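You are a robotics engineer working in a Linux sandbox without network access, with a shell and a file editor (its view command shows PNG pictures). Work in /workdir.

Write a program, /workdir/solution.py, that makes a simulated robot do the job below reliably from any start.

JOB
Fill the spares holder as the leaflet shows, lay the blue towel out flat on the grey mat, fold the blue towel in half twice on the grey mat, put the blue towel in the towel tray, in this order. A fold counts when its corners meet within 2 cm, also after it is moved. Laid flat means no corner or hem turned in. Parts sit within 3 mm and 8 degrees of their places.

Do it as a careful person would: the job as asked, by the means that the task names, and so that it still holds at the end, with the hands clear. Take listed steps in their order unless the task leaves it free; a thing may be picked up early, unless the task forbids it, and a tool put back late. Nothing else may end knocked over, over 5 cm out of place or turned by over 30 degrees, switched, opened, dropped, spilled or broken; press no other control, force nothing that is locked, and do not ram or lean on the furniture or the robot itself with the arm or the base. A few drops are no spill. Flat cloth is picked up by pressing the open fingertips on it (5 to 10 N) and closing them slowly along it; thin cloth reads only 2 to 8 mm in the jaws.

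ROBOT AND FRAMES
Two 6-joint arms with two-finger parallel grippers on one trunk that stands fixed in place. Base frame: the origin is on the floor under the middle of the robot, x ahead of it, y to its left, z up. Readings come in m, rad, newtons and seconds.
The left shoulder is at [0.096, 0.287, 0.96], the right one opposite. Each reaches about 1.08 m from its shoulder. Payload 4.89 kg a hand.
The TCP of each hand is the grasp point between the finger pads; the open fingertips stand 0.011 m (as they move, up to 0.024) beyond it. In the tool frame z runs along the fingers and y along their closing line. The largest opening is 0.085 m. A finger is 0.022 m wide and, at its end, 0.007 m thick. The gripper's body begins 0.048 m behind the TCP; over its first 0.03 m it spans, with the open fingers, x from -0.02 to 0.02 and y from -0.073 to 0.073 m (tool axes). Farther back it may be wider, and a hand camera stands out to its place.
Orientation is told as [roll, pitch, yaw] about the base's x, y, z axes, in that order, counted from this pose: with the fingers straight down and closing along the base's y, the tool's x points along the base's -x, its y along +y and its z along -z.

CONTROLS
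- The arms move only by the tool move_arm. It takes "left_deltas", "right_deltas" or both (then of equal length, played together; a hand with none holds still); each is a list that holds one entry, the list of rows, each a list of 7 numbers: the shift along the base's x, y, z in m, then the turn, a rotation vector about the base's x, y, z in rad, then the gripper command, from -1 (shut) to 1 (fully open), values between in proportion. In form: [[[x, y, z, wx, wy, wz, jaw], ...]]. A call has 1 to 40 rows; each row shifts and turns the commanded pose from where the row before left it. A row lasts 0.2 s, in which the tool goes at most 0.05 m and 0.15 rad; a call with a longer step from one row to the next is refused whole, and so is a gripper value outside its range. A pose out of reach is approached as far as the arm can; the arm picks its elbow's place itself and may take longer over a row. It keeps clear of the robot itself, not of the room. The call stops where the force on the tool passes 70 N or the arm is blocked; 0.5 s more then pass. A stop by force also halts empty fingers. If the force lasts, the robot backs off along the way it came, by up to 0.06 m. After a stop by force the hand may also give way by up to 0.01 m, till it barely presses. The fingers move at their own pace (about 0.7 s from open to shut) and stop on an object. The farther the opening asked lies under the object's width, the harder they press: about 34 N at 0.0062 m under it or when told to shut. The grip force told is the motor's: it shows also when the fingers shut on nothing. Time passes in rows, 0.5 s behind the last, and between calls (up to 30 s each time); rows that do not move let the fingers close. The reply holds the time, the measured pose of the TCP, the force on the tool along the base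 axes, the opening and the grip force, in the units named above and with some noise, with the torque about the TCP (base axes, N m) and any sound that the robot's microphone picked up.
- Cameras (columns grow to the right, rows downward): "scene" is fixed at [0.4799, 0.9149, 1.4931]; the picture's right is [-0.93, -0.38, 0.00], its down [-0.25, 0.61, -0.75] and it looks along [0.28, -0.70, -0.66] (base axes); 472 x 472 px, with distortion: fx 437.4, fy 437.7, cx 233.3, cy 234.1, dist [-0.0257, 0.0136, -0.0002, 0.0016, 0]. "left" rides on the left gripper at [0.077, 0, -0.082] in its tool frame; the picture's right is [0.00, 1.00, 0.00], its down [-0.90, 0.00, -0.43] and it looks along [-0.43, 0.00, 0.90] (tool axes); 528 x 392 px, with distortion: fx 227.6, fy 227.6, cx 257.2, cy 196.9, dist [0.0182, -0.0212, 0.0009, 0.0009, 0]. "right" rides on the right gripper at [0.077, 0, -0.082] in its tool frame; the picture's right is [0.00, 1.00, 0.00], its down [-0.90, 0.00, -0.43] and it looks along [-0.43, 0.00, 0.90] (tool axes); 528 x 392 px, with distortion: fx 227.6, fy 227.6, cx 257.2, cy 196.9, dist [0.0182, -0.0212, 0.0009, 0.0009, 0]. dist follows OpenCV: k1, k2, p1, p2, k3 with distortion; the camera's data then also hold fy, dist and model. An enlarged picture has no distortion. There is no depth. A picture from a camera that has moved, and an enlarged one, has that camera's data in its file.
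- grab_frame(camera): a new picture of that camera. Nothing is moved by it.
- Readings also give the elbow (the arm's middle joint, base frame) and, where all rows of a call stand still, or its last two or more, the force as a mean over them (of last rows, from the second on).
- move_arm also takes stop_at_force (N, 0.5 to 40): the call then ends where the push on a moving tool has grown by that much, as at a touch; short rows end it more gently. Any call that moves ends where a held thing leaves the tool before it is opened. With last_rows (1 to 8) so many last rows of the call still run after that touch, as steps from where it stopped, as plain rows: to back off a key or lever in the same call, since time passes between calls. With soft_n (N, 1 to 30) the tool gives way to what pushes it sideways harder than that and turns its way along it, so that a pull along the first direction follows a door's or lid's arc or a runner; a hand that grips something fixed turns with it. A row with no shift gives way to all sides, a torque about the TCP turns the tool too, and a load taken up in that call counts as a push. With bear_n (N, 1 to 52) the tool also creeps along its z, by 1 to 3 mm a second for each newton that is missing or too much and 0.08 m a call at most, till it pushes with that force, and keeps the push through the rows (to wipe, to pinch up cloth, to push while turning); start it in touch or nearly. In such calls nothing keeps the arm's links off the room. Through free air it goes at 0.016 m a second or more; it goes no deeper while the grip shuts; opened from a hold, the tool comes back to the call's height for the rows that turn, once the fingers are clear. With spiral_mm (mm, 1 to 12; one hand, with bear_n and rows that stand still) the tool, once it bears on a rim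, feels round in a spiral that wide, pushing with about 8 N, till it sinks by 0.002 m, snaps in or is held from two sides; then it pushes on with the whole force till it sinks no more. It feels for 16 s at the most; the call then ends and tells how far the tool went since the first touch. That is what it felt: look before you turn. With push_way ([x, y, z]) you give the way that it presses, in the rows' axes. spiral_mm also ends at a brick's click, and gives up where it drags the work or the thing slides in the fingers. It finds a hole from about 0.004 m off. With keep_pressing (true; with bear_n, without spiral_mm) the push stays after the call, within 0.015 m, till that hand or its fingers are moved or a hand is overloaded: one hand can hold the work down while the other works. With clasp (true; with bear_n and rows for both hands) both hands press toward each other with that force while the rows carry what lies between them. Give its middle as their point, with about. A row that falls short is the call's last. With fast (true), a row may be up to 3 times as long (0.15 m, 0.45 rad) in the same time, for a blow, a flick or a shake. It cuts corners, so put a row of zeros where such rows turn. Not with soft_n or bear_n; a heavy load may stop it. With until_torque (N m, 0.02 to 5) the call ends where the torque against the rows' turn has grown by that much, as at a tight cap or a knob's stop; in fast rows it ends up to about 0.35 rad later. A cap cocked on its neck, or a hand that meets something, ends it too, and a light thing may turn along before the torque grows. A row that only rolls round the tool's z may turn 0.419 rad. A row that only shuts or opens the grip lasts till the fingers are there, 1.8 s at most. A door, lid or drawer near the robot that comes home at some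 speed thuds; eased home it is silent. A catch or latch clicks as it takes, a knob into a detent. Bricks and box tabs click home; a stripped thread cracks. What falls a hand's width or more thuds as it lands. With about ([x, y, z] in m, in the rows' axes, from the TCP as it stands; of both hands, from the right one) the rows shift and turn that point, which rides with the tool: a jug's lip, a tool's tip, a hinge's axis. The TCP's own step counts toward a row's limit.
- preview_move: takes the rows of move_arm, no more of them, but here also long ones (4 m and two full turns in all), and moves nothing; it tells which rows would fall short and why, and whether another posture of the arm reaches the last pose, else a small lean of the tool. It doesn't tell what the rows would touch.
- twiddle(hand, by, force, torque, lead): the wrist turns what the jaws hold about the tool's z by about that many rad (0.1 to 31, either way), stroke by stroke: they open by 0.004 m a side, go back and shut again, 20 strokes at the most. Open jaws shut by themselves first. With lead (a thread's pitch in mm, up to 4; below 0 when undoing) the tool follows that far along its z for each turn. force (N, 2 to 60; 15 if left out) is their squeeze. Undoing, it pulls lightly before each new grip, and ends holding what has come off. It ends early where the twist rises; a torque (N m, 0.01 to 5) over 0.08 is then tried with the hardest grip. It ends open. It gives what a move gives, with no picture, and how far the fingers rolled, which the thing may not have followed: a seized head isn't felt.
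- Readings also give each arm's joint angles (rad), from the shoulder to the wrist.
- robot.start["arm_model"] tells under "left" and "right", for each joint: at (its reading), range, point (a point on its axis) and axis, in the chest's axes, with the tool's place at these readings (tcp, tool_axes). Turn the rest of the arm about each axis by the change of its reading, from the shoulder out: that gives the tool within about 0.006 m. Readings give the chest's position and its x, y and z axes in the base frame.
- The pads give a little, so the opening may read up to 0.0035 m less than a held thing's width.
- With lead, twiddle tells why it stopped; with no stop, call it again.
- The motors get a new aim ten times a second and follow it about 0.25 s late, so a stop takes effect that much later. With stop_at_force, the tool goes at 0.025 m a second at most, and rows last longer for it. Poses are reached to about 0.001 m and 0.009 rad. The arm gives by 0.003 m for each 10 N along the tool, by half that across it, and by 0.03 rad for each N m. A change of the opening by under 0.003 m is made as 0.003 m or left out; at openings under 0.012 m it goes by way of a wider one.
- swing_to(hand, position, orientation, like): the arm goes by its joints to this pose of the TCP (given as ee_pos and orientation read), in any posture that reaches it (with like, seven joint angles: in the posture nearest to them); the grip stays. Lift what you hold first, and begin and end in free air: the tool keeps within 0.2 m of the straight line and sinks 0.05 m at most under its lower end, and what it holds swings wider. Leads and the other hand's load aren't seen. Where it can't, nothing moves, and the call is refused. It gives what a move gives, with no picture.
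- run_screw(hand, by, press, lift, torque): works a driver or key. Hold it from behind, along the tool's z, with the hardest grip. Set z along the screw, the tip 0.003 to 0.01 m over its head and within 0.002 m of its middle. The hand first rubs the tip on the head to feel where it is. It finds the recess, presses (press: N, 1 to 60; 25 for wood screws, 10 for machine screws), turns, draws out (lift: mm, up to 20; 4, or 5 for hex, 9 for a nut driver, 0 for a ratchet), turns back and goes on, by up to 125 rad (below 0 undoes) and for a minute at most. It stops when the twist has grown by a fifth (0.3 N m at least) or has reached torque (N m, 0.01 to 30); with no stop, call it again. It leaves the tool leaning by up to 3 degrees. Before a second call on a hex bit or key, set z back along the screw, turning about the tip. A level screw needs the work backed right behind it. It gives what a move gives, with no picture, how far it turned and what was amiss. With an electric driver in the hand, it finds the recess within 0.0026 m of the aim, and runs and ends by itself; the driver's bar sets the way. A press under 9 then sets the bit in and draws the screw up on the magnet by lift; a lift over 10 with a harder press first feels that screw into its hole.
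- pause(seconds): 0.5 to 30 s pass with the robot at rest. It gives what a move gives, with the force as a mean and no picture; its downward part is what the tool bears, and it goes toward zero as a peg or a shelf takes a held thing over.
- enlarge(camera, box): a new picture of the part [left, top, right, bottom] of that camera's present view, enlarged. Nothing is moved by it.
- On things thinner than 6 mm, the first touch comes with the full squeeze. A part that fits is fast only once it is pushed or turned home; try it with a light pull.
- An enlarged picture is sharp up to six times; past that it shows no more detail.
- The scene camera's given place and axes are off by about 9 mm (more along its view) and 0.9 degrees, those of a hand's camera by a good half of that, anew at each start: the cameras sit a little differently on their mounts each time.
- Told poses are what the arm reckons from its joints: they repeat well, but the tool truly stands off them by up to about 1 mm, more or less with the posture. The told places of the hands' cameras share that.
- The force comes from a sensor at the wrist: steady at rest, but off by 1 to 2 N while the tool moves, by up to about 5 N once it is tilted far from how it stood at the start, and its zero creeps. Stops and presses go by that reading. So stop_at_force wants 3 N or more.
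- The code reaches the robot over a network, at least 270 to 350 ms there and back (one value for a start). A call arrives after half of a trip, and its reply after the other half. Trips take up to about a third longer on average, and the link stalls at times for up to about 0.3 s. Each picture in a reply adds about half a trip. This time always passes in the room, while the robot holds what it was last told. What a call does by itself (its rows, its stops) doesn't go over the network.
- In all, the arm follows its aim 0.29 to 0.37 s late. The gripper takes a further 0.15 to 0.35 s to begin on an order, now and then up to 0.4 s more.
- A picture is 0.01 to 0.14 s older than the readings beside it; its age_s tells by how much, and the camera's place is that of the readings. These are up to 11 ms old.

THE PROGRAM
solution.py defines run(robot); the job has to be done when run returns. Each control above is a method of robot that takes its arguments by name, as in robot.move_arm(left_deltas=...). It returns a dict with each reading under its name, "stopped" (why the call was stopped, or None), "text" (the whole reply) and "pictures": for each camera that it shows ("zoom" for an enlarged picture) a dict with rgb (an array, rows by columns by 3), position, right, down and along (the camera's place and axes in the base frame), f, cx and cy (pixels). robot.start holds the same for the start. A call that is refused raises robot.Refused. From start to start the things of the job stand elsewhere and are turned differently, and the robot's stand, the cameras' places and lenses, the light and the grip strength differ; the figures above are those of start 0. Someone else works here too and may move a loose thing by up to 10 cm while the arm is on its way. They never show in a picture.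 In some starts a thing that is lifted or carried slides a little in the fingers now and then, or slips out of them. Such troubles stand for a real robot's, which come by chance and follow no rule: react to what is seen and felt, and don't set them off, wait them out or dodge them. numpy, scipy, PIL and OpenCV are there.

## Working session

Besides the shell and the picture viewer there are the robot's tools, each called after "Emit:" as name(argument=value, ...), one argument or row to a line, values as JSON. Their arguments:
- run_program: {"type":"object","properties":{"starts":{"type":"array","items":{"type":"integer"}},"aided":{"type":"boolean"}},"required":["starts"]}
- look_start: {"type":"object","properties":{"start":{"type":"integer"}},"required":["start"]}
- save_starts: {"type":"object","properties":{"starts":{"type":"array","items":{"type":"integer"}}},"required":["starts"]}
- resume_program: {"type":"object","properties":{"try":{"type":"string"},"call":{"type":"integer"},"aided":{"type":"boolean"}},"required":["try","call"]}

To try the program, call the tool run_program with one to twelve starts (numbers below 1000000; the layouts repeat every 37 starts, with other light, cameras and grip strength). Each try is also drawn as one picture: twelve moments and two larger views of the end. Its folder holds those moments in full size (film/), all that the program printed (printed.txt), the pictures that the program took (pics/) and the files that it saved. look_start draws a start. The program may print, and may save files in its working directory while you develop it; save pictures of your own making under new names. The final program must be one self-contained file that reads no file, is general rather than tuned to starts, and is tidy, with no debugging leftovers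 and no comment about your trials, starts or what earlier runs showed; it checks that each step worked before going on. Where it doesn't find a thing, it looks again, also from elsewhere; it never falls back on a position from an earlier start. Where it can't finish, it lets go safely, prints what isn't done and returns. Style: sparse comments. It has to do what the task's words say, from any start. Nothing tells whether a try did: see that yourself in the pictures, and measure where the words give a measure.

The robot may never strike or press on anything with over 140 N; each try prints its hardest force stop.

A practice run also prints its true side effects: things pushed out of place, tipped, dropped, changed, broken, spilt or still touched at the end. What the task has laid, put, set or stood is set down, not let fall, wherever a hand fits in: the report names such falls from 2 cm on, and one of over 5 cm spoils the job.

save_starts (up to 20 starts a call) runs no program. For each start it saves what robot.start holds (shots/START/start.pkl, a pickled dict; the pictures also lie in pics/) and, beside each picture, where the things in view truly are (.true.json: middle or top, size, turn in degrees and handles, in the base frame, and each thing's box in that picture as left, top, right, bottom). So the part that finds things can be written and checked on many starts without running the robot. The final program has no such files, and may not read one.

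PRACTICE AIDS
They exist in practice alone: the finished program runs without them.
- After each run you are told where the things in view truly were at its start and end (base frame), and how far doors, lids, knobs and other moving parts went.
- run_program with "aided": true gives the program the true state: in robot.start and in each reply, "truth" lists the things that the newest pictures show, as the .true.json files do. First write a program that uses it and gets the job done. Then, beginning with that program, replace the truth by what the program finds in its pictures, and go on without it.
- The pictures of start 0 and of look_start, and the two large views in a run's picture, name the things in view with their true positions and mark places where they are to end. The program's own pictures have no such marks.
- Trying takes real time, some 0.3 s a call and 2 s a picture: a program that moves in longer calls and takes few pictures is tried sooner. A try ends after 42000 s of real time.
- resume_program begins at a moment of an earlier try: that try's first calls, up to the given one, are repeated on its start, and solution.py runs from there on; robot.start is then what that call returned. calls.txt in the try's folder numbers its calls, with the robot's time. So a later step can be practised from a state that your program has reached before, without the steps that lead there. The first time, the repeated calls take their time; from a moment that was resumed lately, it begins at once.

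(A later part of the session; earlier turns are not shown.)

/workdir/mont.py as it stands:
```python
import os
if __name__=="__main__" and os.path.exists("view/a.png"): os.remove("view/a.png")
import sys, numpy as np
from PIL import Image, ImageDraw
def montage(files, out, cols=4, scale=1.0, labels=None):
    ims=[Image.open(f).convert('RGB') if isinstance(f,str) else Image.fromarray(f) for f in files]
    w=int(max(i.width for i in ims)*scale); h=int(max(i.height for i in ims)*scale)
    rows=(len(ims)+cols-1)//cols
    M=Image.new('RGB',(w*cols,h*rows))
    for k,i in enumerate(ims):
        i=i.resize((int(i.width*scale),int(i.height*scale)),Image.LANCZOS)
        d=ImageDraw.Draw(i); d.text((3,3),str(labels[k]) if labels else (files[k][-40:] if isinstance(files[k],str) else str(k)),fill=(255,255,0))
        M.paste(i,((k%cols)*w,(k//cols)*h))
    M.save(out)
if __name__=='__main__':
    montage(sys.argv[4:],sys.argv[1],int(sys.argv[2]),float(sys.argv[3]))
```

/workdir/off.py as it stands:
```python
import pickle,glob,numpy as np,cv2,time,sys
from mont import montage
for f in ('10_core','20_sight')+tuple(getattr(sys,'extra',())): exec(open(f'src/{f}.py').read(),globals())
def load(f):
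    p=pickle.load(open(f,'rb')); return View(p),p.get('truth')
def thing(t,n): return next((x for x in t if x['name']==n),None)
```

```bash
cd /workdir && sed -n 288,310p src/40_cloth.py && cat src/10_core.py
```

```text
    def iron(self, hand, end, way, length=0.072):
        """One finger holds the cloth down while the other strokes it this way, up to the given end."""
        arms, width = self.arms, hand + "_width"
        yaw = self.level_yaw(hand, end, wrap(bearing(way) + SIDE[hand] * np.pi / 2), length)
        way = across(heading(yaw)) * np.sign(across(heading(yaw)) @ way)
        spot = self.touching(hand, end - way * length, self.mat_z + 0.004, yaw, 0.013, self.touching(hand, end, self.mat_z, yaw, 0.0)[4:])
        arms.move({OTHER[hand]: self.bench.aside(OTHER[hand])}, {hand: arms.above(hand, spot, 0.04), width: 0.013, "rows": 3}, {hand: spot})
        arms.move({hand: spot, "rows": 5}, bear_n=5)
        sink = tip_length(length + 0.007) - tip_length(0.013)
        arms.move({hand: shifted(arms.aim[hand], way * (length - 0.006) / 2, sink), width: length + 0.007, "gently": True, "rows": 9}, bear_n=5)
        arms.move({hand: raised(arms.aim[hand], 0.015), "step": 0.008}, {hand: arms.above(hand, arms.aim[hand], 0.07)})

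    def clamp(self, places, toe_in=0.0):
        """Take what overhangs the table's edge by its faces, each hand lying nearly level at its y."""
        arms = self.arms

        def level(hand, lean, back, width, dz=0.0):
            p = pose((self.bench.edge, places[hand]), self.table_z + 0.002 + dz, -SIDE[hand] * (np.pi / 2 + toe_in), lean * heading(-SIDE[hand] * toe_in))
            axes = axes_of(p)
            p[1:3] -= axes[1:, 2] * tip_length(0)
            p[0] -= back + axes[0, 2] * tip_length(width) + abs(axes[0, 0]) * 0.011 - abs(axes[0, 1]) * width / 2
            return p
import contextlib
import itertools
from collections import namedtuple

import cv2
import numpy as np
from scipy import ndimage
from scipy.optimize import least_squares
from scipy.spatial.transform import Rotation

STEPS = ["fill the spares holder", "lay the towel out flat", "fold the towel in half twice", "put the towel in the tray"]
HANDS = ("left", "right")
SIDE = {"left": 1.0, "right": -1.0}
OTHER = {"left": "right", "right": "left"}
TOOL_DOWN = np.diag([-1.0, 1.0, -1.0])
UP = np.array([0.0, 0.0, 1.0])
FULL_OPEN = 0.085
CAMERA_PLACE = np.array([0.077, 0, -0.082])
CAMERA_AXES = np.array([[0, 1, 0], [-0.903, 0, -0.43], [-0.43, 0, 0.903]])


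class Trouble(Exception):
    """A step did not work out."""


def unit(v):
    v = np.asarray(v, float)
    return v / max(np.linalg.norm(v), 1e-9)


def heading(angle):
    return np.array([np.cos(angle), np.sin(angle)])


def bearing(v):
    return float(np.arctan2(v[1], v[0]))


def across(v):
    return np.array([-v[1], v[0]])


def wrap(angle, period=2 * np.pi):
    return (angle + period / 2) % period - period / 2


def distance(a, b):
    return float(np.linalg.norm(np.subtract(a, b)))


def pose(xy, z, yaw=0.0, lean=(0.0, 0.0)):
    """x, y, z, yaw, and the horizontal way in which the fingers lean (rad)."""
    return np.array([xy[0], xy[1], z, yaw, lean[0], lean[1]], float)


def turn_of(p):
    return Rotation.from_rotvec([p[5], -p[4], 0]) * Rotation.from_rotvec([0, 0, p[3]])


def axes_of(p):
    return turn_of(p).as_matrix() @ TOOL_DOWN


def tip_length(width):
    """How far the fingertips stand beyond the TCP at this opening."""
    return float(np.interp(width, [0, 0.02, 0.043, 0.065, 0.085], [0.024, 0.0236, 0.0215, 0.0175, 0.011]))


def raised(p, dz):
    return p + np.array([0, 0, dz, 0, 0, 0])


def shifted(p, xy, dz=0.0):
    return p + np.array([xy[0], xy[1], dz, 0, 0, 0])


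def fingertips(p, width=0.0):
    return p[:3] + axes_of(p)[:, 2] * tip_length(width)


def tip_pose(xy, z, yaw, lean, width):
    """The pose with the fingertips at xy and their lowest edge at z."""
    p = pose(xy, z, yaw, lean)
    axes = axes_of(p)
    p[:3] -= axes[:, 2] * tip_length(width)
    p[2] += abs(axes[2, 0]) * 0.011 + abs(axes[2, 1]) * (width / 2 + 0.007)
    return p


class Arms:
    """Both arms: straight moves through poses, reach, and pictures."""

    def __init__(self, robot):
        self.robot = robot
        self.reading = robot.start
        self.aim = {h: np.zeros(6) for h in HANDS}
        self.opening = {h: min(robot.start[h + "_gripper_width"], FULL_OPEN) for h in HANDS}
        chest = np.array(robot.start["chest position"])
        self.root = {h: chest + robot.start["arm_model"][h]["point"][0] for h in HANDS}
        self.mount = {h: np.zeros(6) for h in HANDS}
        self.sync()

    def measured(self, hand):
        turn = Rotation.from_euler("xyz", self.reading[hand + "_orientation"])
        fingers = turn.apply([0, 0, -1])
        lean = unit(fingers[:2]) * np.arccos(np.clip(-fingers[2], -1, 1))
        yaw = (Rotation.from_rotvec([lean[1], -lean[0], 0]).inv() * turn).as_rotvec()[2]
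        yaw = self.aim[hand][3] + wrap(yaw - self.aim[hand][3])
        return np.array([*self.reading[hand + "_ee_pos"], yaw, *lean])

    def sync(self, hands=HANDS):
        for h in hands:
            self.aim[h] = self.measured(h)

    def width(self, hand):
        return self.reading[hand + "_gripper_width"]

    def force(self, hand):
        return np.array(self.reading[hand + "_ft_force"], float)

    def wrist(self, hand, p):
        """The wrist's first joint as seen from the arm's root, and the way in which the arm points."""
        fingers = axes_of(p)[:, 2]
        wrist = p[:3] - 0.242 * fingers - self.root[hand]
        offset = np.arcsin(min(1.0, 0.134 / np.hypot(*wrist[:2])))
        out = np.append(heading(bearing(wrist) + SIDE[hand] * offset), 0)
        return wrist - 0.1 * unit(np.cross(fingers, np.cross(UP, out))), out

    def spare_reach(self, hand, p):
        """Metres by which the arm could still stretch in pose p."""
        wrist, out = self.wrist(hand, p)
        return 0.817 - float(np.hypot(wrist @ out, wrist[2]))

    def elbow(self, hand, p):
        wrist, out = self.wrist(hand, p)
        stretch = np.hypot(wrist @ out, wrist[2])
        rise = np.arctan2(wrist[2], wrist @ out) + np.arccos(min((stretch ** 2 + 0.027) / (0.85 * stretch), 1))
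        return 0.425 * (np.cos(rise) * out + np.sin(rise) * UP)

    def spare_bend(self, hand, p):
        """The angle by which the wrist could still bend up in pose p."""
        wrist, out = self.wrist(hand, p)
        forearm, fingers = wrist - self.elbow(hand, p), axes_of(p)[:, 2]
        return 3.19 + np.arctan2(forearm[2], forearm @ out) - np.arctan2(fingers @ out, -fingers[2])

    def balls(self, hand, p, width):
        """Rows of x, y, z and radius that cover the arm from the elbow on."""
        (wrist, out), elbow = self.wrist(hand, p), self.elbow(hand, p)
        aside = SIDE[hand] * np.cross(UP, out)
        arm = [*(elbow - k * aside for k in (0.08, 0.16)), *np.linspace(elbow, wrist + 0.127 * aside, 7), *(wrist + k * aside for k in (-0.02, 0.05, 0.15))]
        tool = [(0, 0, -back, 0.047) for back in (0.12, 0.16, 0.2, 0.24, 0.27)] + [(*CAMERA_PLACE, 0.035)]
        tool += [(0, side * (width / 2 + y), z, r) for side in (1, -1) for y, z, r in ((0.003, 0.01, 0.014), (0.012, -0.025, 0.02))]
        tool += [(0, side * (0.035 + width / 6), -0.065, 0.027) for side in (1, -1)]
        tool = np.array(tool)
        return np.r_[np.c_[arm + self.root[hand], [0.053] * len(arm)], np.c_[p[:3] + tool[:, :3] @ axes_of(p).T, tool[:, 3]]]

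    def clearance(self, poses, widths):
        a, b = (self.balls(h, poses[h], widths[h]) for h in HANDS)
        return float((np.linalg.norm(a[:, None, :3] - b[:, :3], axis=-1) - a[:, 3:] - b[:, 3]).min())

    def outward(self, hand, xy):
        return unit(np.asarray(xy)[:2] - self.root[hand][:2])

    def tips(self, hand, xy, z, yaw=None, lean=(0.0, 0.0), width=0.0, way=None):
        """The pose with the fingertips at xy and their lowest edge at z, leaning on as the reach needs."""
        yaw = self.aim[hand][3] if yaw is None else yaw
        way = self.outward(hand, xy) if way is None else way
        for extra in np.arange(0, 1.2, 0.02):
            p = tip_pose(xy, z, yaw, lean + way * extra, width)
            if self.spare_reach(hand, raised(p, 0.015)) > 0.016:
                return p
        raise Trouble(f"the {hand} hand can't reach {np.round(xy, 2)}")

    def above(self, hand, p, dz):
        tips = fingertips(p)
        return self.tips(hand, tips[:2], tips[2] + dz, p[3], p[4:])

    def rows(self, legs):
        """The rows for these legs; refuses those that would bring the arms against each other."""
        rows = {h: [] for h in HANDS if any(h in leg or h + "_width" in leg for leg in legs)}
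        aim, opening = dict(self.aim), dict(self.opening)
        least = min(self.clearance(aim, opening) - 0.002, 0.0)
        for leg in legs:
            goal = {h: leg.get(h, aim[h]) for h in HANDS}
            width = {h: leg.get(h + "_width", opening[h]) for h in HANDS}
            count = leg.get("rows", 1)
            for h in rows:
                change = goal[h] - aim[h]
                turn = abs(change[3]) + np.hypot(*change[4:])
                count = max(count, np.linalg.norm(change[:3]) / leg.get("step", 0.048), turn / 0.145)
            for left in range(int(np.ceil(count - 1e-6)), 0, -1):
                for h in rows:
                    step = (goal[h] - aim[h]) / left
                    turn = (turn_of(aim[h] + step) * turn_of(aim[h]).inv()).as_rotvec()
                    aim[h] = aim[h] + step
                    opening[h] = opening[h] + (width[h] - opening[h]) / left if leg.get("gently") else width[h]
                    rows[h].append([float(v) for v in (*step[:3], *turn, np.clip(2 * opening[h] / FULL_OPEN - 1, -1, 1))])
                if self.clearance(aim, opening) < least:
                    raise Trouble("the hands would get in each other's way")
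        self.aim, self.opening = aim, opening
        return rows

    def move(self, *legs, **options):
        """Each leg is a dict of goal poses and widths. Returns why it stopped, or None."""
        rows = self.rows(legs)
        count = len(next(iter(rows.values())))
        for first in range(0, count, 40):
            deltas = {h + "_deltas": [r[first:first + 40]] for h, r in rows.items()}
            try:
                self.reading = self.robot.move_arm(**deltas, **options)
                stopped = self.reading["stopped"]
            except self.robot.Refused as refusal:
                stopped = f"refused: {refusal}"
            if not stopped and "approached as far as" in self.reading["text"]:
                stopped = "out of reach"
            if stopped:
                self.sync(rows)
                return stopped
        for h in rows:
            free = np.linalg.norm(self.force(h)) < 3.5
            if "bear_n" in options or (free and distance(self.measured(h)[:3], self.aim[h][:3]) > 0.002):
                self.sync([h])
        return None

    def withdraw(self):
        """Open both hands and bring them up and back, clear of the work."""
        self.move({h + "_width": max(self.opening[h], self.width(h) + 0.012, 0.03) for h in HANDS})
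        with contextlib.suppress(Trouble):
            self.move({h: self.above(h, self.aim[h], 0.06) for h in HANDS}, {h: pose((0.52, SIDE[h] * 0.36), 1.06) for h in HANDS})

    def look_at(self, hand, point, half):
        """An enlarged picture that reaches half pixels to each side of the point."""
        p = self.measured(hand)
        local = CAMERA_AXES @ (axes_of(p).T @ (point - p[:3]) - CAMERA_PLACE)
        u, v = local[:2] / local[2] * 228 + [262, 196]
        left, top = np.clip(u - half, 0, 527 - 2 * half), np.clip(v - 0.75 * half, 0, 391 - 1.5 * half)
        return self.look(hand, [left, top, left + 2 * half, top + 1.5 * half])

    def look(self, camera, box=None):
        if box is None:
            picture = self.robot.grab_frame(camera=camera)["pictures"][camera]
        else:
            picture = self.robot.enlarge(camera=camera, box=[int(v) for v in box])["pictures"]["zoom"]
        return View(picture, self.mount.get(camera))


class View:
    """A picture with its camera; mount is the camera's error in its own axes (shift, turn)."""

    def __init__(self, picture, mount=None):
        self.rgb = np.asarray(picture["rgb"], np.uint8)
        self.told_place = np.array(picture["position"], float)
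        told = np.array([picture[k] for k in ("right", "down", "along")], float).T
        self.told_axes = Rotation.from_matrix(told).as_matrix()
        f = picture["f"]
        self.matrix = np.array([[f, 0, picture["cx"]], [0, picture.get("fy", f), picture["cy"]], [0, 0, 1]])
        self.dist = np.array(picture.get("dist", np.zeros(5)), float)
        self.set_mount(np.zeros(6) if mount is None else mount)

    def set_mount(self, mount):
        self.place = self.told_place + self.told_axes @ mount[:3]
        self.axes = self.told_axes @ Rotation.from_rotvec(mount[3:]).as_matrix()

    def project(self, points):
        local = (np.asarray(points, float) - self.place) @ self.axes
        depth = np.maximum(local[..., 2], 1e-3)
        x, y = local[..., 0] / depth, local[..., 1] / depth
        k1, k2, p1, p2, _ = self.dist
        r2 = np.minimum(x * x + y * y, 2.6)
        gain = 1 + k1 * r2 + k2 * r2 * r2
        u = x * gain + 2 * p1 * x * y + p2 * (r2 + 2 * x * x)
        v = y * gain + 2 * p2 * x * y + p1 * (r2 + 2 * y * y)
        return np.stack([u, v], -1) * self.matrix[[0, 1], [0, 1]] + self.matrix[:2, 2]

    def rays(self, pixels):
        pixels = np.asarray(pixels, float)
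        flat = cv2.undistortPoints(pixels.reshape(-1, 1, 2), self.matrix, self.dist).reshape(-1, 2)
        return (np.c_[flat, np.ones(len(flat))] @ self.axes.T).reshape(*pixels.shape[:-1], 3)

    def on_level(self, pixels, z):
        rays = self.rays(pixels)
        return (self.place + rays * ((z - self.place[2]) / rays[..., 2:]))[..., :2]

    def plan(self, grid, z, image=None):
        """The picture as seen from straight above at height z."""
        pixels = self.project(grid.points(z)).astype(np.float32)
        return cv2.remap(self.rgb if image is None else image, pixels, None, cv2.INTER_LINEAR)


class Grid:
    """A map of the table: rows run toward the robot, columns to its right."""

    def __init__(self, middle, half, cell):
        self.cell = cell
        self.origin = np.asarray(middle, float)[:2] + half
        self.shape = tuple(int(n) for n in np.round(2 * np.broadcast_to(half, 2) / cell) + 1)

    def points(self, z):
        rows, columns = np.indices(self.shape)
        xy = self.place(np.stack([columns, rows], -1))
        return np.dstack([xy, np.full(self.shape, z)])

    def place(self, pixels):
        return self.origin - np.asarray(pixels, float)[..., ::-1] * self.cell

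    def pixel(self, xy):
        return ((self.origin - np.asarray(xy, float)[..., :2]) / self.cell)[..., ::-1]
```

```bash
cd /workdir; cat res.py | head -60; cat f2v.py pk.py dn.py; grep -h "centre" runs/042_start*/log.txt
```

```text
"""res.py RUN [starts] -> compact story per start"""
import sys,glob,re
ds=sorted(glob.glob(f'runs/{sys.argv[1]}_start*'),key=lambda d:int(d.split('start')[1]))
for d in ds:
    s=d.split('start')[1]
    if sys.argv[2:] and s not in sys.argv[2:]: continue
    o=[];wall=after=0
    for l in open(d+'/log.txt'):
        w=l.split()
        if w[0]!='#':
            if 'wall' in w: wall=w[w.index('wall')+1]
            if 'STOP' in l and ('70 N' in l or 'blocked' in l): o.append(f'FORCE@{w[0]}')
            continue
        k=w[1]
        if k=='survey':
            if 'FLAT' in l: o.append('F'+w[6][-2:])
            elif float(w[4])>.7 or after: o.append(w[4][:4].replace('0.','.'))
            after=0
        elif k=='length': o.append('L%.0f'%(float(w[3])*1000))
        elif k=='apart': o.append('a%.0f'%(float(w[3])*1000)); after=1
        elif k=='turned': o.append('T')
        elif k=='ironed': o.append('i'+w[3][0]+w[-1][0])
        elif k=='doubled': o.append('DBL')
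        elif k=='trouble': o.append('<%s %s>'%(w[2],' '.join(w[-3:])))
        elif k=='result':
            g=eval(re.search(r'gaps (\[.*?\])',l).group(1)); o.append({'fold1':f'\n   f1@{w[3]} {g[0]},{g[1]}','fold2':f'| f2@{w[3]} {g[-1]}','tray':f'| tr@{w[3]} {g[-1]}'}[w[2]])
        elif k=='box':
            v=re.findall(r'[\d.]+',l)[1:]; o.append('%.0fx%.0f/%.0f'%(float(v[0]),float(v[1]),float(v[2])*1000))
        elif k=='gap': o.append('('+','.join(re.findall(r'\d+',l.split('[')[1].split(']')[0]))+')')
        elif k=='cycle': o.append('END' if '[]' in l else 'END-UNDONE')
    print(f'== {s} ({wall}s):',' '.join(o))
import pickle,glob,cv2,numpy as np,sys
ims=[]
for a in sys.argv[2:]:
    run,n=a.split(':'); r=f'{run[:3]}_start{run[4:]}'
    fs=sorted(glob.glob(f'runs/{r}/p{int(n):03d}_*.pkl'))
    p=pickle.load(open(fs[0],'rb')); im=np.asarray(p['rgb'],np.uint8)
    if 'zoom' not in fs[0]:
        b=im[...,2].astype(int)-im[...,0]>35; ys,xs=np.nonzero(b); cy,cx=int(np.median(ys)),int(np.median(xs)); im=im[max(cy-66,0):cy+66,max(cx-88,0):cx+88]
    im=cv2.resize(np.clip(im*1.3,0,255).astype(np.uint8),(360,270),interpolation=cv2.INTER_CUBIC); cv2.putText(im,a,(4,14),0,0.5,(255,255,0)); ims.append(im)
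c=int(sys.argv[1])
while len(ims)%c: ims.append(ims[0]*0)
cv2.imwrite('view/a.png',np.vstack([np.hstack(ims[i:i+c]) for i in range(0,len(ims),c)])[...,::-1])
"""pk.py cols scale run:first:last ... -> the program's pictures between two calls"""
from off import *
import os
out=[]
for a in sys.argv[3:]:
    run,lo,hi=a.split(':')
    for f in sorted(glob.glob(f'runs/{run[:3]}_start{run[4:]}/p*.pkl')):
        n=int(os.path.basename(f)[1:].split('_')[0])
        if not int(lo)<=n<=int(hi): continue
        v,tr=load(f); im=np.clip(v.rgb.astype(float)*1.35,0,255).astype(np.uint8)
        t=thing(tr or [],'blue towel')
        if t:
            for k,p in enumerate(v.project(np.array(t['own_corners']))):
                if abs(p).max()<3000: cv2.circle(im,tuple(np.int32(p)),5,(255,0,0),1); cv2.putText(im,str(k),tuple(np.int32(p+5)),0,0.5,(255,255,0))
        out.append((cv2.resize(im,(528,392)),run+' '+os.path.basename(f)[1:-4]))
if os.path.exists('view/a.png'): os.remove('view/a.png')
montage([s[0] for s in out],'view/a.png',int(sys.argv[1]),float(sys.argv[2]),[s[1] for s in out])
"""dn.py cols scale run_start:n,n,... -> montage of survey dumps by call number"""
import sys,os,cv2,numpy as np
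from mont import montage
out=[]
import glob
if os.path.exists('view/a.png'): os.remove('view/a.png')
for a in sys.argv[3:]:
    run,ns=a.split(':')
    for n in ns.split(','):
        im=cv2.imread(max(f for f in glob.glob(f'runs/{run[:3]}_start{run[4:]}/d_*.png') if int(f[-7:-4])<=int(n)))[...,::-1]
        out.append((np.clip((im.astype(float)-30)*1.8,0,255).astype(np.uint8)[90:,50:470],run+' '+n))
if os.path.exists('view/a.png'): os.remove('view/a.png')
montage([s[0] for s in out],'view/a.png',int(sys.argv[1]),float(sys.argv[2]),[s[1] for s in out])
# centre 282 [-14.5  -6.9] [93. 82.]
# centre 827 [ 42.9 -42.5] [128. 120.]
# centre 279 [ 5.9 -4.4] [88. 77.]
# centre 462 [ 45. -31.] [135. 102.]
# centre 629 [ 28.3 -19.1] [124. 101.]
# centre 281 [-9.8 -7.3] [91. 77.]
# centre 481 [-10.6  -6.9] [82. 88.]
# centre 662 [ 40.7 -46.3] [131. 118.]
# centre 869 [ 20.9 -17. ] [117.  86.]
# centre 280 [-9.8 -5.8] [91. 76.]
# centre 605 [ 12.2 -20.9] [99. 89.]
# centre 792 [ 24.3 -20.1] [104.  99.]
# centre 280 [ 8.2 12. ] [99. 95.]
# centre 460 [-7.3  2.7] [79. 85.]
# centre 638 [  6.1 -13.3] [88. 94.]
# centre 281 [-14.2   0.1] [93. 71.]
# centre 435 [ 31.8 -25.9] [124.  98.]
# centre 704 [-7.8  1.3] [80. 81.]
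# centre 279 [-6.9 -6.4] [84. 93.]
# centre 468 [ 23.2 -17.2] [99. 98.]
# centre 735 [ 25.6 -14.5] [114.  85.]
# centre 911 [  5.6 -26. ] [ 85. 104.]
# centre 311 [-5.8  7.5] [89. 82.]
# centre 486 [-9.8 -0.6] [83. 82.]
# centre 835 [ 12.1 -19.3] [101.  90.]
# centre 533 [  7.2 -29.8] [102. 108.]
# centre 743 [ 31.7 -27.7] [116. 113.]
# centre 277 [-11.8  -8.7] [93. 81.]
# centre 453 [-4.4 -6. ] [81. 90.]
```

```bash
cd /workdir && python3 f2v.py 4 042_53:282 042_53:827 042_55:462 042_55:629 042_56:481 042_56:662 042_59:435 042_60:735 042_62:533 042_63:743 042_58:280 042_57:792; grep -n -B14 -A3 "centre 462" runs/042_start55/log.txt | cut -c1-260
```

```text
592-453 move_arm wall 2153 t 1117.6 | r [0.7865, -0.1022, 0.7667] F [-2.4, -1.8, 6.0] w 0.0556 {'bear_n': 6}
593-454 move_arm wall 2163 t 1119.6 | r [0.786, -0.0778, 0.7702] F [0.0, -3.8, 4.5] w 0.0028 {'bear_n': 6}
594-455 move_arm wall 2171 t 1121.0 | r [0.7844, -0.0765, 0.7851] F [0.0, -1.0, 0.0] w 0.0028 
595-# grip 455 0.055 [('right', 0.0028, 0.11)]
596-456 move_arm wall 2200 t 1126.4 | r [1.0156, -0.4358, 0.7854] F [-1.0, -0.2, -1.4] w 0.0028 
597-457 move_arm wall 2207 t 1128.0 | r [1.0157, -0.4359, 0.7855] F [-1.0, -0.3, -1.0] w 0.0155 
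598-458 move_arm wall 2216 t 1130.6 | r [1.0404, -0.459, 0.8515] F [-1.0, -0.1, -1.3] w 0.0155 
599-459 move_arm wall 2218 t 1134.1 | l [0.5809, 0.3088, 1.0394] F [0.3, -0.2, -0.1] w 0.0136 | r [0.7949, -0.3796, 1.0854] F [-0.9, -1.3, -0.7] w 0.0848 
600-460 grab_frame wall 2218 towel [[0.934, -0.359, 0.753], [0.939, -0.367, 0.747], [0.928, -0.36, 0.748], [0.937, -0.365, 0.756]] open 0.26 top 0.773
601-# tray 460 [ 0.974 -0.394] 0.8475 true [-1. -0.]
602-461 move_arm wall 2219 t 1135.9 | l [0.581, 0.3088, 1.0393] F [0.3, -0.2, -0.2] w 0.0136 | r [0.7939, -0.3793, 1.0856] F [-0.6, -0.5, -0.9] w 0.0848 
603-462 grab_frame wall 2220 towel [[0.934, -0.359, 0.753], [0.939, -0.367, 0.747], [0.928, -0.36, 0.748], [0.937, -0.365, 0.756]] open 0.26 top 0.773
604-# survey 462 share 0.286 truth 0.26
605-# result tray 462 gaps [7, 8, 9, 11, 13, 13] [[-40, 35, 9], [-35, 27, 3], [-46, 34, 4], [-37, 29, 12]]
606:# centre 462 [ 45. -31.] [135. 102.]
607-# trouble 462 the towel is not wholly in the tray
608-463 move_arm wall 2221 t 1138.7 | l [0.5804, 0.3089, 1.0393] F [0.5, 0.0, -0.1] w 0.0136 
609-464 move_arm wall 2222 t 1141.3 | r [0.5795, -0.41, 1.0393] F [0.3, -0.7, -0.1] w 0.0848 Traceback (most recent call last):
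  File "/workdir/f2v.py", line 6, in <module>
    p=pickle.load(open(fs[0],'rb')); im=np.asarray(p['rgb'],np.uint8)
                       ~~^^^
IndexError: list index out of range
```

View /workdir/view/a.png

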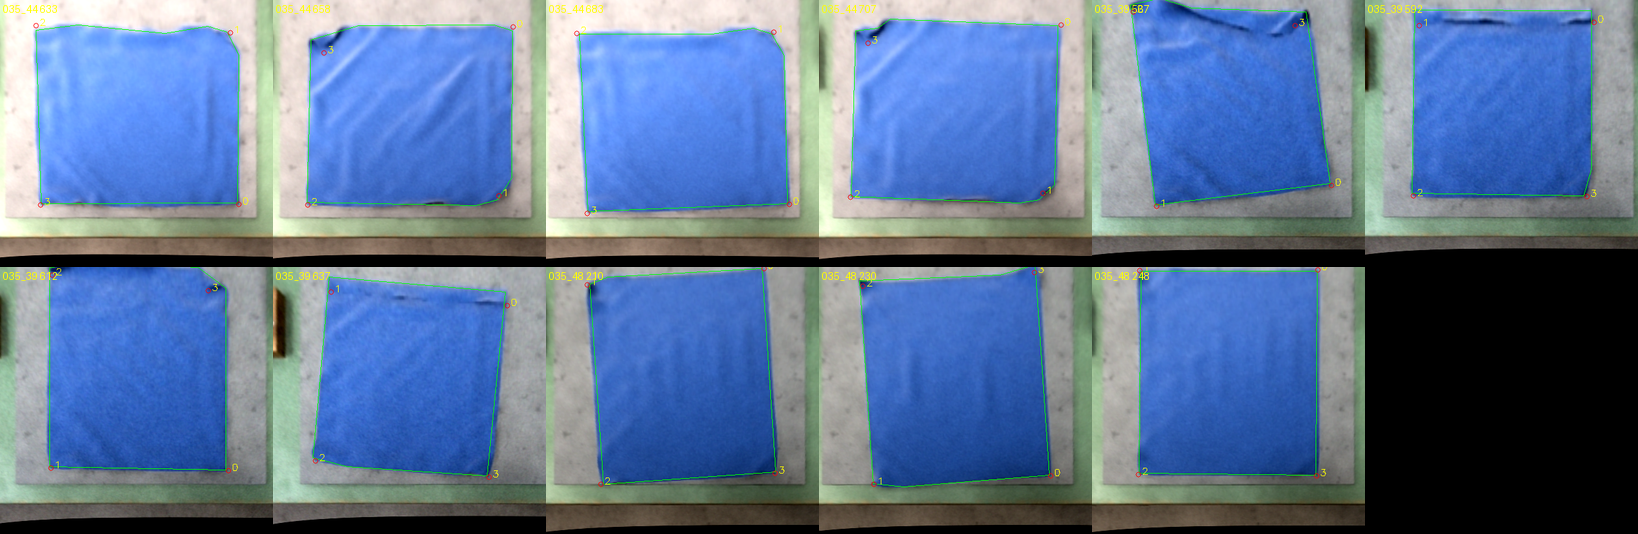

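```bash
cd /workdir && ls runs/042_start55 | head -100 | tr '\n' ' '; ls runs/042_start55/pics | wc -l; ls runs/042_start55/pics | tail -30 | tr '\n' ' '; cat src/dev.py | sed -n 1,105p
```

```text
calls.txt d_148.png d_160.png d_176.png d_198.png d_211.png d_229.png d_262.png d_273.png d_289.png d_305.png d_328.png d_341.png d_347.png d_352.png d_366.png d_372.png d_377.png d_391.png d_408.png d_444.png d_462.png d_466.png d_478.png d_497.png d_524.png d_537.png d_542.png d_547.png d_562.png d_579.png d_615.png d_629.png film film.png log.txt p002_left_left.pkl p003_right_right.pkl p008_left_left.pkl p009_right_right.pkl p011_left_left.pkl p012_right_right.pkl p014_left_left.pkl p015_right_right.pkl p017_left_left.pkl p018_right_right.pkl p021_left_zoom.pkl p023_left_zoom.pkl p025_left_zoom.pkl p027_left_zoom.pkl p029_left_zoom.pkl p034_left_zoom.pkl p039_left_zoom.pkl p044_left_zoom.pkl p049_left_zoom.pkl p054_left_zoom.pkl p059_left_zoom.pkl p064_left_zoom.pkl p069_left_zoom.pkl p074_left_zoom.pkl p079_left_zoom.pkl p084_left_zoom.pkl p089_left_zoom.pkl p094_left_zoom.pkl p099_left_zoom.pkl p102_left_zoom.pkl p104_left_zoom.pkl p106_left_zoom.pkl p108_left_zoom.pkl p110_left_zoom.pkl p115_left_zoom.pkl p120_left_zoom.pkl p125_left_zoom.pkl p130_left_zoom.pkl p135_left_zoom.pkl p140_left_zoom.pkl p142_left_zoom.pkl p144_left_zoom.pkl p146_left_zoom.pkl p148_right_right.pkl p151_right_zoom.pkl p160_left_left.pkl p167_right_zoom.pkl p176_left_left.pkl p178_left_zoom.pkl p198_left_left.pkl p211_right_right.pkl p214_right_zoom.pkl p221_right_zoom.pkl p229_left_left.pkl p236_right_zoom.pkl p243_right_zoom.pkl p250_right_zoom.pkl p262_right_right.pkl p265_right_zoom.pkl p273_left_left.pkl p280_right_zoom.pkl p289_left_left.pkl p296_right_zoom.pkl p305_left_left.pkl 252
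633_zoom.json 633_zoom.png 637_right.json 637_right.png 639_zoom.json 639_zoom.png 641_zoom.json 641_zoom.png 643_zoom.json 643_zoom.png 645_zoom.json 645_zoom.png 647_zoom.json 647_zoom.png 661_zoom.json 661_zoom.png 665_zoom.json 665_zoom.png 667_zoom.json 667_zoom.png 672_right.json 672_right.png 674_right.json 674_right.png 676_zoom.json 676_zoom.png 687_right.json 687_right.png 689_right.json 689_right.png 

import time, pickle, json
class Spy:
    def __init__(s, robot):
        s._r = robot; s.start = robot.start; s.Refused = robot.Refused; s.n = 0; s.t0 = time.time()
        s.f = open('log.txt', 'w'); s.truth = robot.start.get('truth', [])
    def log(s, *a):
        print(*a, file=s.f); s.f.flush()
    def thing(s, name):
        for t in s.truth:
            if t['name'] == name: return t
    def __getattr__(s, name):
        fn = getattr(s._r, name)
        def call(**kw):
            s.n += 1
            try: r = fn(**kw)
            except s.Refused as e:
                s.log(s.n, name, 'REFUSED', e); raise
            s.truth = r.get('truth', s.truth)
            msg = f"{s.n} {name} wall {time.time()-s.t0:.0f}"
            if 't' in r:
                msg += f" t {r['t']}"
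                for h in ('left', 'right'):
                    if h + '_deltas' in kw or name == 'pause':
                        msg += f" | {h[0]} {r[h+'_ee_pos']} F {r[h+'_ft_force']} w {r[h+'_gripper_width']}"
                msg += ' ' + str({k: v for k, v in kw.items() if 'deltas' not in k} or '')
                extra = [l for l in r['text'].split('\n') if not l.startswith(('t:', 'left_', 'right_', 'chest', 'left joints', 'right joints'))]
                if r['stopped']: msg += ' STOP ' + r['stopped'][:200]
                elif extra: msg += ' TEXT ' + ' / '.join(extra)[:200]
            t = s.thing('blue towel')
            if t and 'truth' in r and r.get('pictures'): msg += f" towel {t['own_corners']} open {t['lies_open']} top {t['top_z']}"
            s.log(msg)
            for cam, p in r.get('pictures', {}).items():
                pickle.dump(dict(p, truth=r.get('truth')), open(f'p{s.n:03d}_{kw.get("camera")}_{cam}.pkl', 'wb'))
            return r
        return call
def dump(name, img, marks=(), grid=None):
    img = np.ascontiguousarray(img).copy()
    if img.ndim == 2: img = np.dstack([img.astype(np.uint8) * 255] * 3)
    for k, m in enumerate(marks):
        c = tuple(int(v) for v in (grid.pixel(m) if grid else m))
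        cv2.circle(img, c, 4, (255, 0, 0), 1); cv2.putText(img, str(k), (c[0] + 5, c[1]), 0, 0.45, (255, 255, 0))
    cv2.imwrite(f'd_{name}.png', img[..., ::-1])
def dev_note(self, kind, *a):
    r = self.arms.robot
    t = r.thing('blue towel')
    if kind == 'survey':
        s = a[0]; q = s.quad(); img = s.image.copy()
        cv2.polylines(img, [np.int32([s.grid.pixel(h[0]) for h in s.hems()])], True, (0, 255, 0), 1)
        c0 = int(np.clip(s.grid.pixel(s.middle)[0] - 260, 0, img.shape[1] - 520))
        for k, m in enumerate(t['own_corners'] if t else []):
            c = tuple(np.int32(s.grid.pixel(m))); cv2.circle(img, c, 4, (255, 0, 0), 1); cv2.putText(img, str(k), (c[0] + 5, c[1]), 0, 0.5, (255, 255, 0))
        dump(f'{r.n:03d}', img[80:, c0:c0 + 520])
        msg = f'# survey {r.n} share {s.share:.3f} truth {t and t["lies_open"]}'
        if s.share > 0.8:
            ideal = s.hem_crossings(); k = np.argmax(ideal @ [1, 1]); ideal = np.roll(ideal, -k, 0)
            for p, tip in zip(ideal, np.roll(q, -k, 0)):
                c = min(np.array(t['own_corners']), key=lambda c: distance(c[:2], p)) if t else np.array([*p, 0.744])
                msg += ' | %.0f/%.0f z%.0f' % ((tip - p) @ unit(ideal.mean(0) - p) * 1000, distance(c[:2], p) * 1000, (c[2] - .744) * 1000)
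            msg += f' {np.round(np.linalg.norm(ideal - np.roll(ideal, 1, 0), axis=1) * 1000).astype(int)} skew {(distance(*ideal[::2]) - distance(*ideal[1::2])) * 1000:.0f} mid {np.round((q.mean(0) - self.mat) * 1000).astype(int)} {"FLAT" * bool(s.is_flat())}'
        r.log(msg)
    elif kind == 'peek':
        for h in a[0]: self.arms.look_at(h, fingertips(self.arms.aim[h]) - [0, 0, 0.01], 130)
    elif kind == 'stage':
        self.arms.look_at('left', fingertips(self.arms.aim['left']) - [0, 0, 0.01], 130); t = r.thing('blue towel')
        c = np.array(t['own_corners']) if t else np.zeros((4, 3)); c = c[np.argsort(-c[:, 1])] if a[0] in ('hung',) else c
        if a[0] == 'hung': self.order = np.argsort(-np.array(t['own_corners'])[:, 1]) if t else range(4)
        else: c = c[getattr(self, 'order', np.arange(4))]
        M = np.array([[.707, -.707, 0], [.707, .707, 0], [0, 0, 1]])
        r.log('# stage', a[0], r.n, *[np.round(M @ d * 1000).astype(int) for d in ((c[0] - c[1], c[2] - c[3]) if a[0] in ('hung', 'laid', 'opened', 'fold1') else c - [*c[:2, :2].mean(0), self.mat_z])])
    elif kind == 'result':
        c = np.array(t['own_corners']) if t else np.zeros((4, 3)); ref = a[1]
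        r.log('# result', a[0], r.n, 'gaps', sorted(int(round(distance(p, q) * 1000)) for p, q in itertools.combinations(c, 2)), [np.round((p - [*min(ref, key=lambda x: distance(x, p[:2])), self.mat_z]) * 1000).astype(int).tolist() for p in c])
    else:
        extra = []
        if kind == 'tip' and t: extra = ['true', np.round(min((np.array(c)[:2] - a[1] for c in t['own_corners']), key=np.linalg.norm) * 1000)]
        if kind == 'tray' and r.thing('towel tray'): extra = ['true', np.round((np.array(r.thing('towel tray').get('top', r.thing('towel tray').get('centre')))[:2] - a[0]) * 1000)]
        r.log('#', kind, r.n, *[np.round(v, 4 if np.max(np.abs(v)) < 1.3 else 1) if isinstance(v, (float, np.floating, np.ndarray)) else v for v in a], *extra)
TowelWork.note = dev_note
def log_bench(B):
    A = B.arms
    A.robot.log('# mounts', {h: np.round(m, 5).tolist() for h, m in A.mount.items()}, 'grey', {h: g.tolist() for h, g in B.grey.items()}, 'mat', B.mat.tolist())
def resume(robot, run):
    import re
    spy = Spy(robot); st = dict(robot.start)
    if 'chest position' not in st or 'left_gripper_width' not in st:
        st.update(robot.pause(seconds=0.5))
    st.setdefault('arm_model', {'left': {'point': [[0.06, 0.42, 0]]}, 'right': {'point': [[0.06, -0.42, 0]]}})
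    spy.start = st
    mounts, grey, mat = [eval(x) for x in re.match(r'# mounts (.*) grey (.*) mat (.*)', run).groups()]
    A = Arms(spy); A.mount = {h: np.array(m) for h, m in mounts.items()}
    B = Bench.__new__(Bench); B.arms = A; B.set_height(0.74); B.mat = np.array(mat); B.grey = grey; B.edge = mat[0] - 0.225
    return A, B
NAMES = {'wide torch cup': 'wide cup', 'gas lens': 'gas lens', 'small torch cup': 'small cup', 'torch back cap': 'back cap'}
def parts_note(self, kind, *a):
    r = self.arms.robot; T = [t for t in r.truth if t['name'] in NAMES]
    def err(name, xy):
        d = [np.array(t['centre'][:2]) - xy[:2] for t in T if NAMES[t['name']] == name]
        return np.round(min(d, key=np.linalg.norm) * 1000, 1).tolist() if d else None
    if kind == 'parts':
        r.log('# parts', r.n, [(p.kind.name[0], round(float(p.score), 2), 'up' if p.axis[2] > .5 else 'LYING', (lambda e: e if e is None or np.hypot(*e) > 4 else '')(err(p.kind.name, middle_of(p)))) for p in a[0]], np.round(self.middle - self.bench.mat, 4), np.round(self.turn, 4))
    else:
        r.log('#', kind, r.n, *[np.round(v, 4 if abs(np.max(v)) < 1 else 2) if isinstance(v, (float, np.floating, np.ndarray)) else v for v in a], *(['err', err(a[0], a[1])] if kind == 'pick' else []))
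HolderWork.note = parts_note
```

```bash
cd /workdir && for s in 53 55 56 59 60 62 63 58 57; do echo -n "$s: "; grep "# result tray" runs/042_start$s/log.txt | awk '{printf "%s ",$4}'; ls runs/042_start$s/p*.pkl | wc -l; done; ls runs/042_start53/p28*; cat > pv.py <<'E'
"""pv.py cols run_start:n ... -> crops round the blue of pics/ by call number (nearest at or before)"""
import glob,cv2,numpy as np,sys,os
ims=[]
for a in sys.argv[2:]:
    run,n=a.split(':'); r=f'{run[:3]}_start{run[4:]}'
    fs=[f for f in sorted(glob.glob(f'runs/{r}/pics/*.png')) if int(os.path.basename(f).split('_')[0])<=int(n)]
    im=cv2.imread(fs[-1])[...,::-1]
    if 'zoom' not in fs[-1]:
        b=im[...,2].astype(int)-im[...,0]>35; ys,xs=np.nonzero(b); cy,cx=int(np.median(ys)),int(np.median(xs)); im=im[max(cy-75,0):cy+75,max(cx-100,0):cx+100]
    im=cv2.resize(np.clip(im*1.3,0,255).astype(np.uint8),(360,270),interpolation=cv2.INTER_CUBIC); cv2.putText(im,run+' '+os.path.basename(fs[-1])[:-4],(4,14),0,0.5,(255,255,0)); ims.append(im)
c=int(sys.argv[1])
while len(ims)%c: ims.append(ims[0]*0)
cv2.imwrite('view/a.png',np.vstack([np.hstack(ims[i:i+c]) for i in range(0,len(ims),c)])[...,::-1])
E
rm view/a.png; python3 pv.py 4 042_53:282 042_53:827 042_55:462 042_55:629 042_56:481 042_56:662 042_59:435 042_60:735 042_62:533 042_63:743 042_58:280 042_57:792
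```

```text
53: 282 827 155
55: 462 629 123
56: 281 481 662 869 176
59: 281 435 704 141
60: 279 468 735 911 177
62: 835 129
63: 533 743 141
58: 280 460 638 133
57: 280 605 792 171
runs/042_start53/p280_right_right.pkl
runs/042_start53/p282_right_right.pkl
runs/042_start53/p284_right_zoom.pkl
runs/042_start53/p286_right_zoom.pkl
runs/042_start53/p288_right_right.pkl
```

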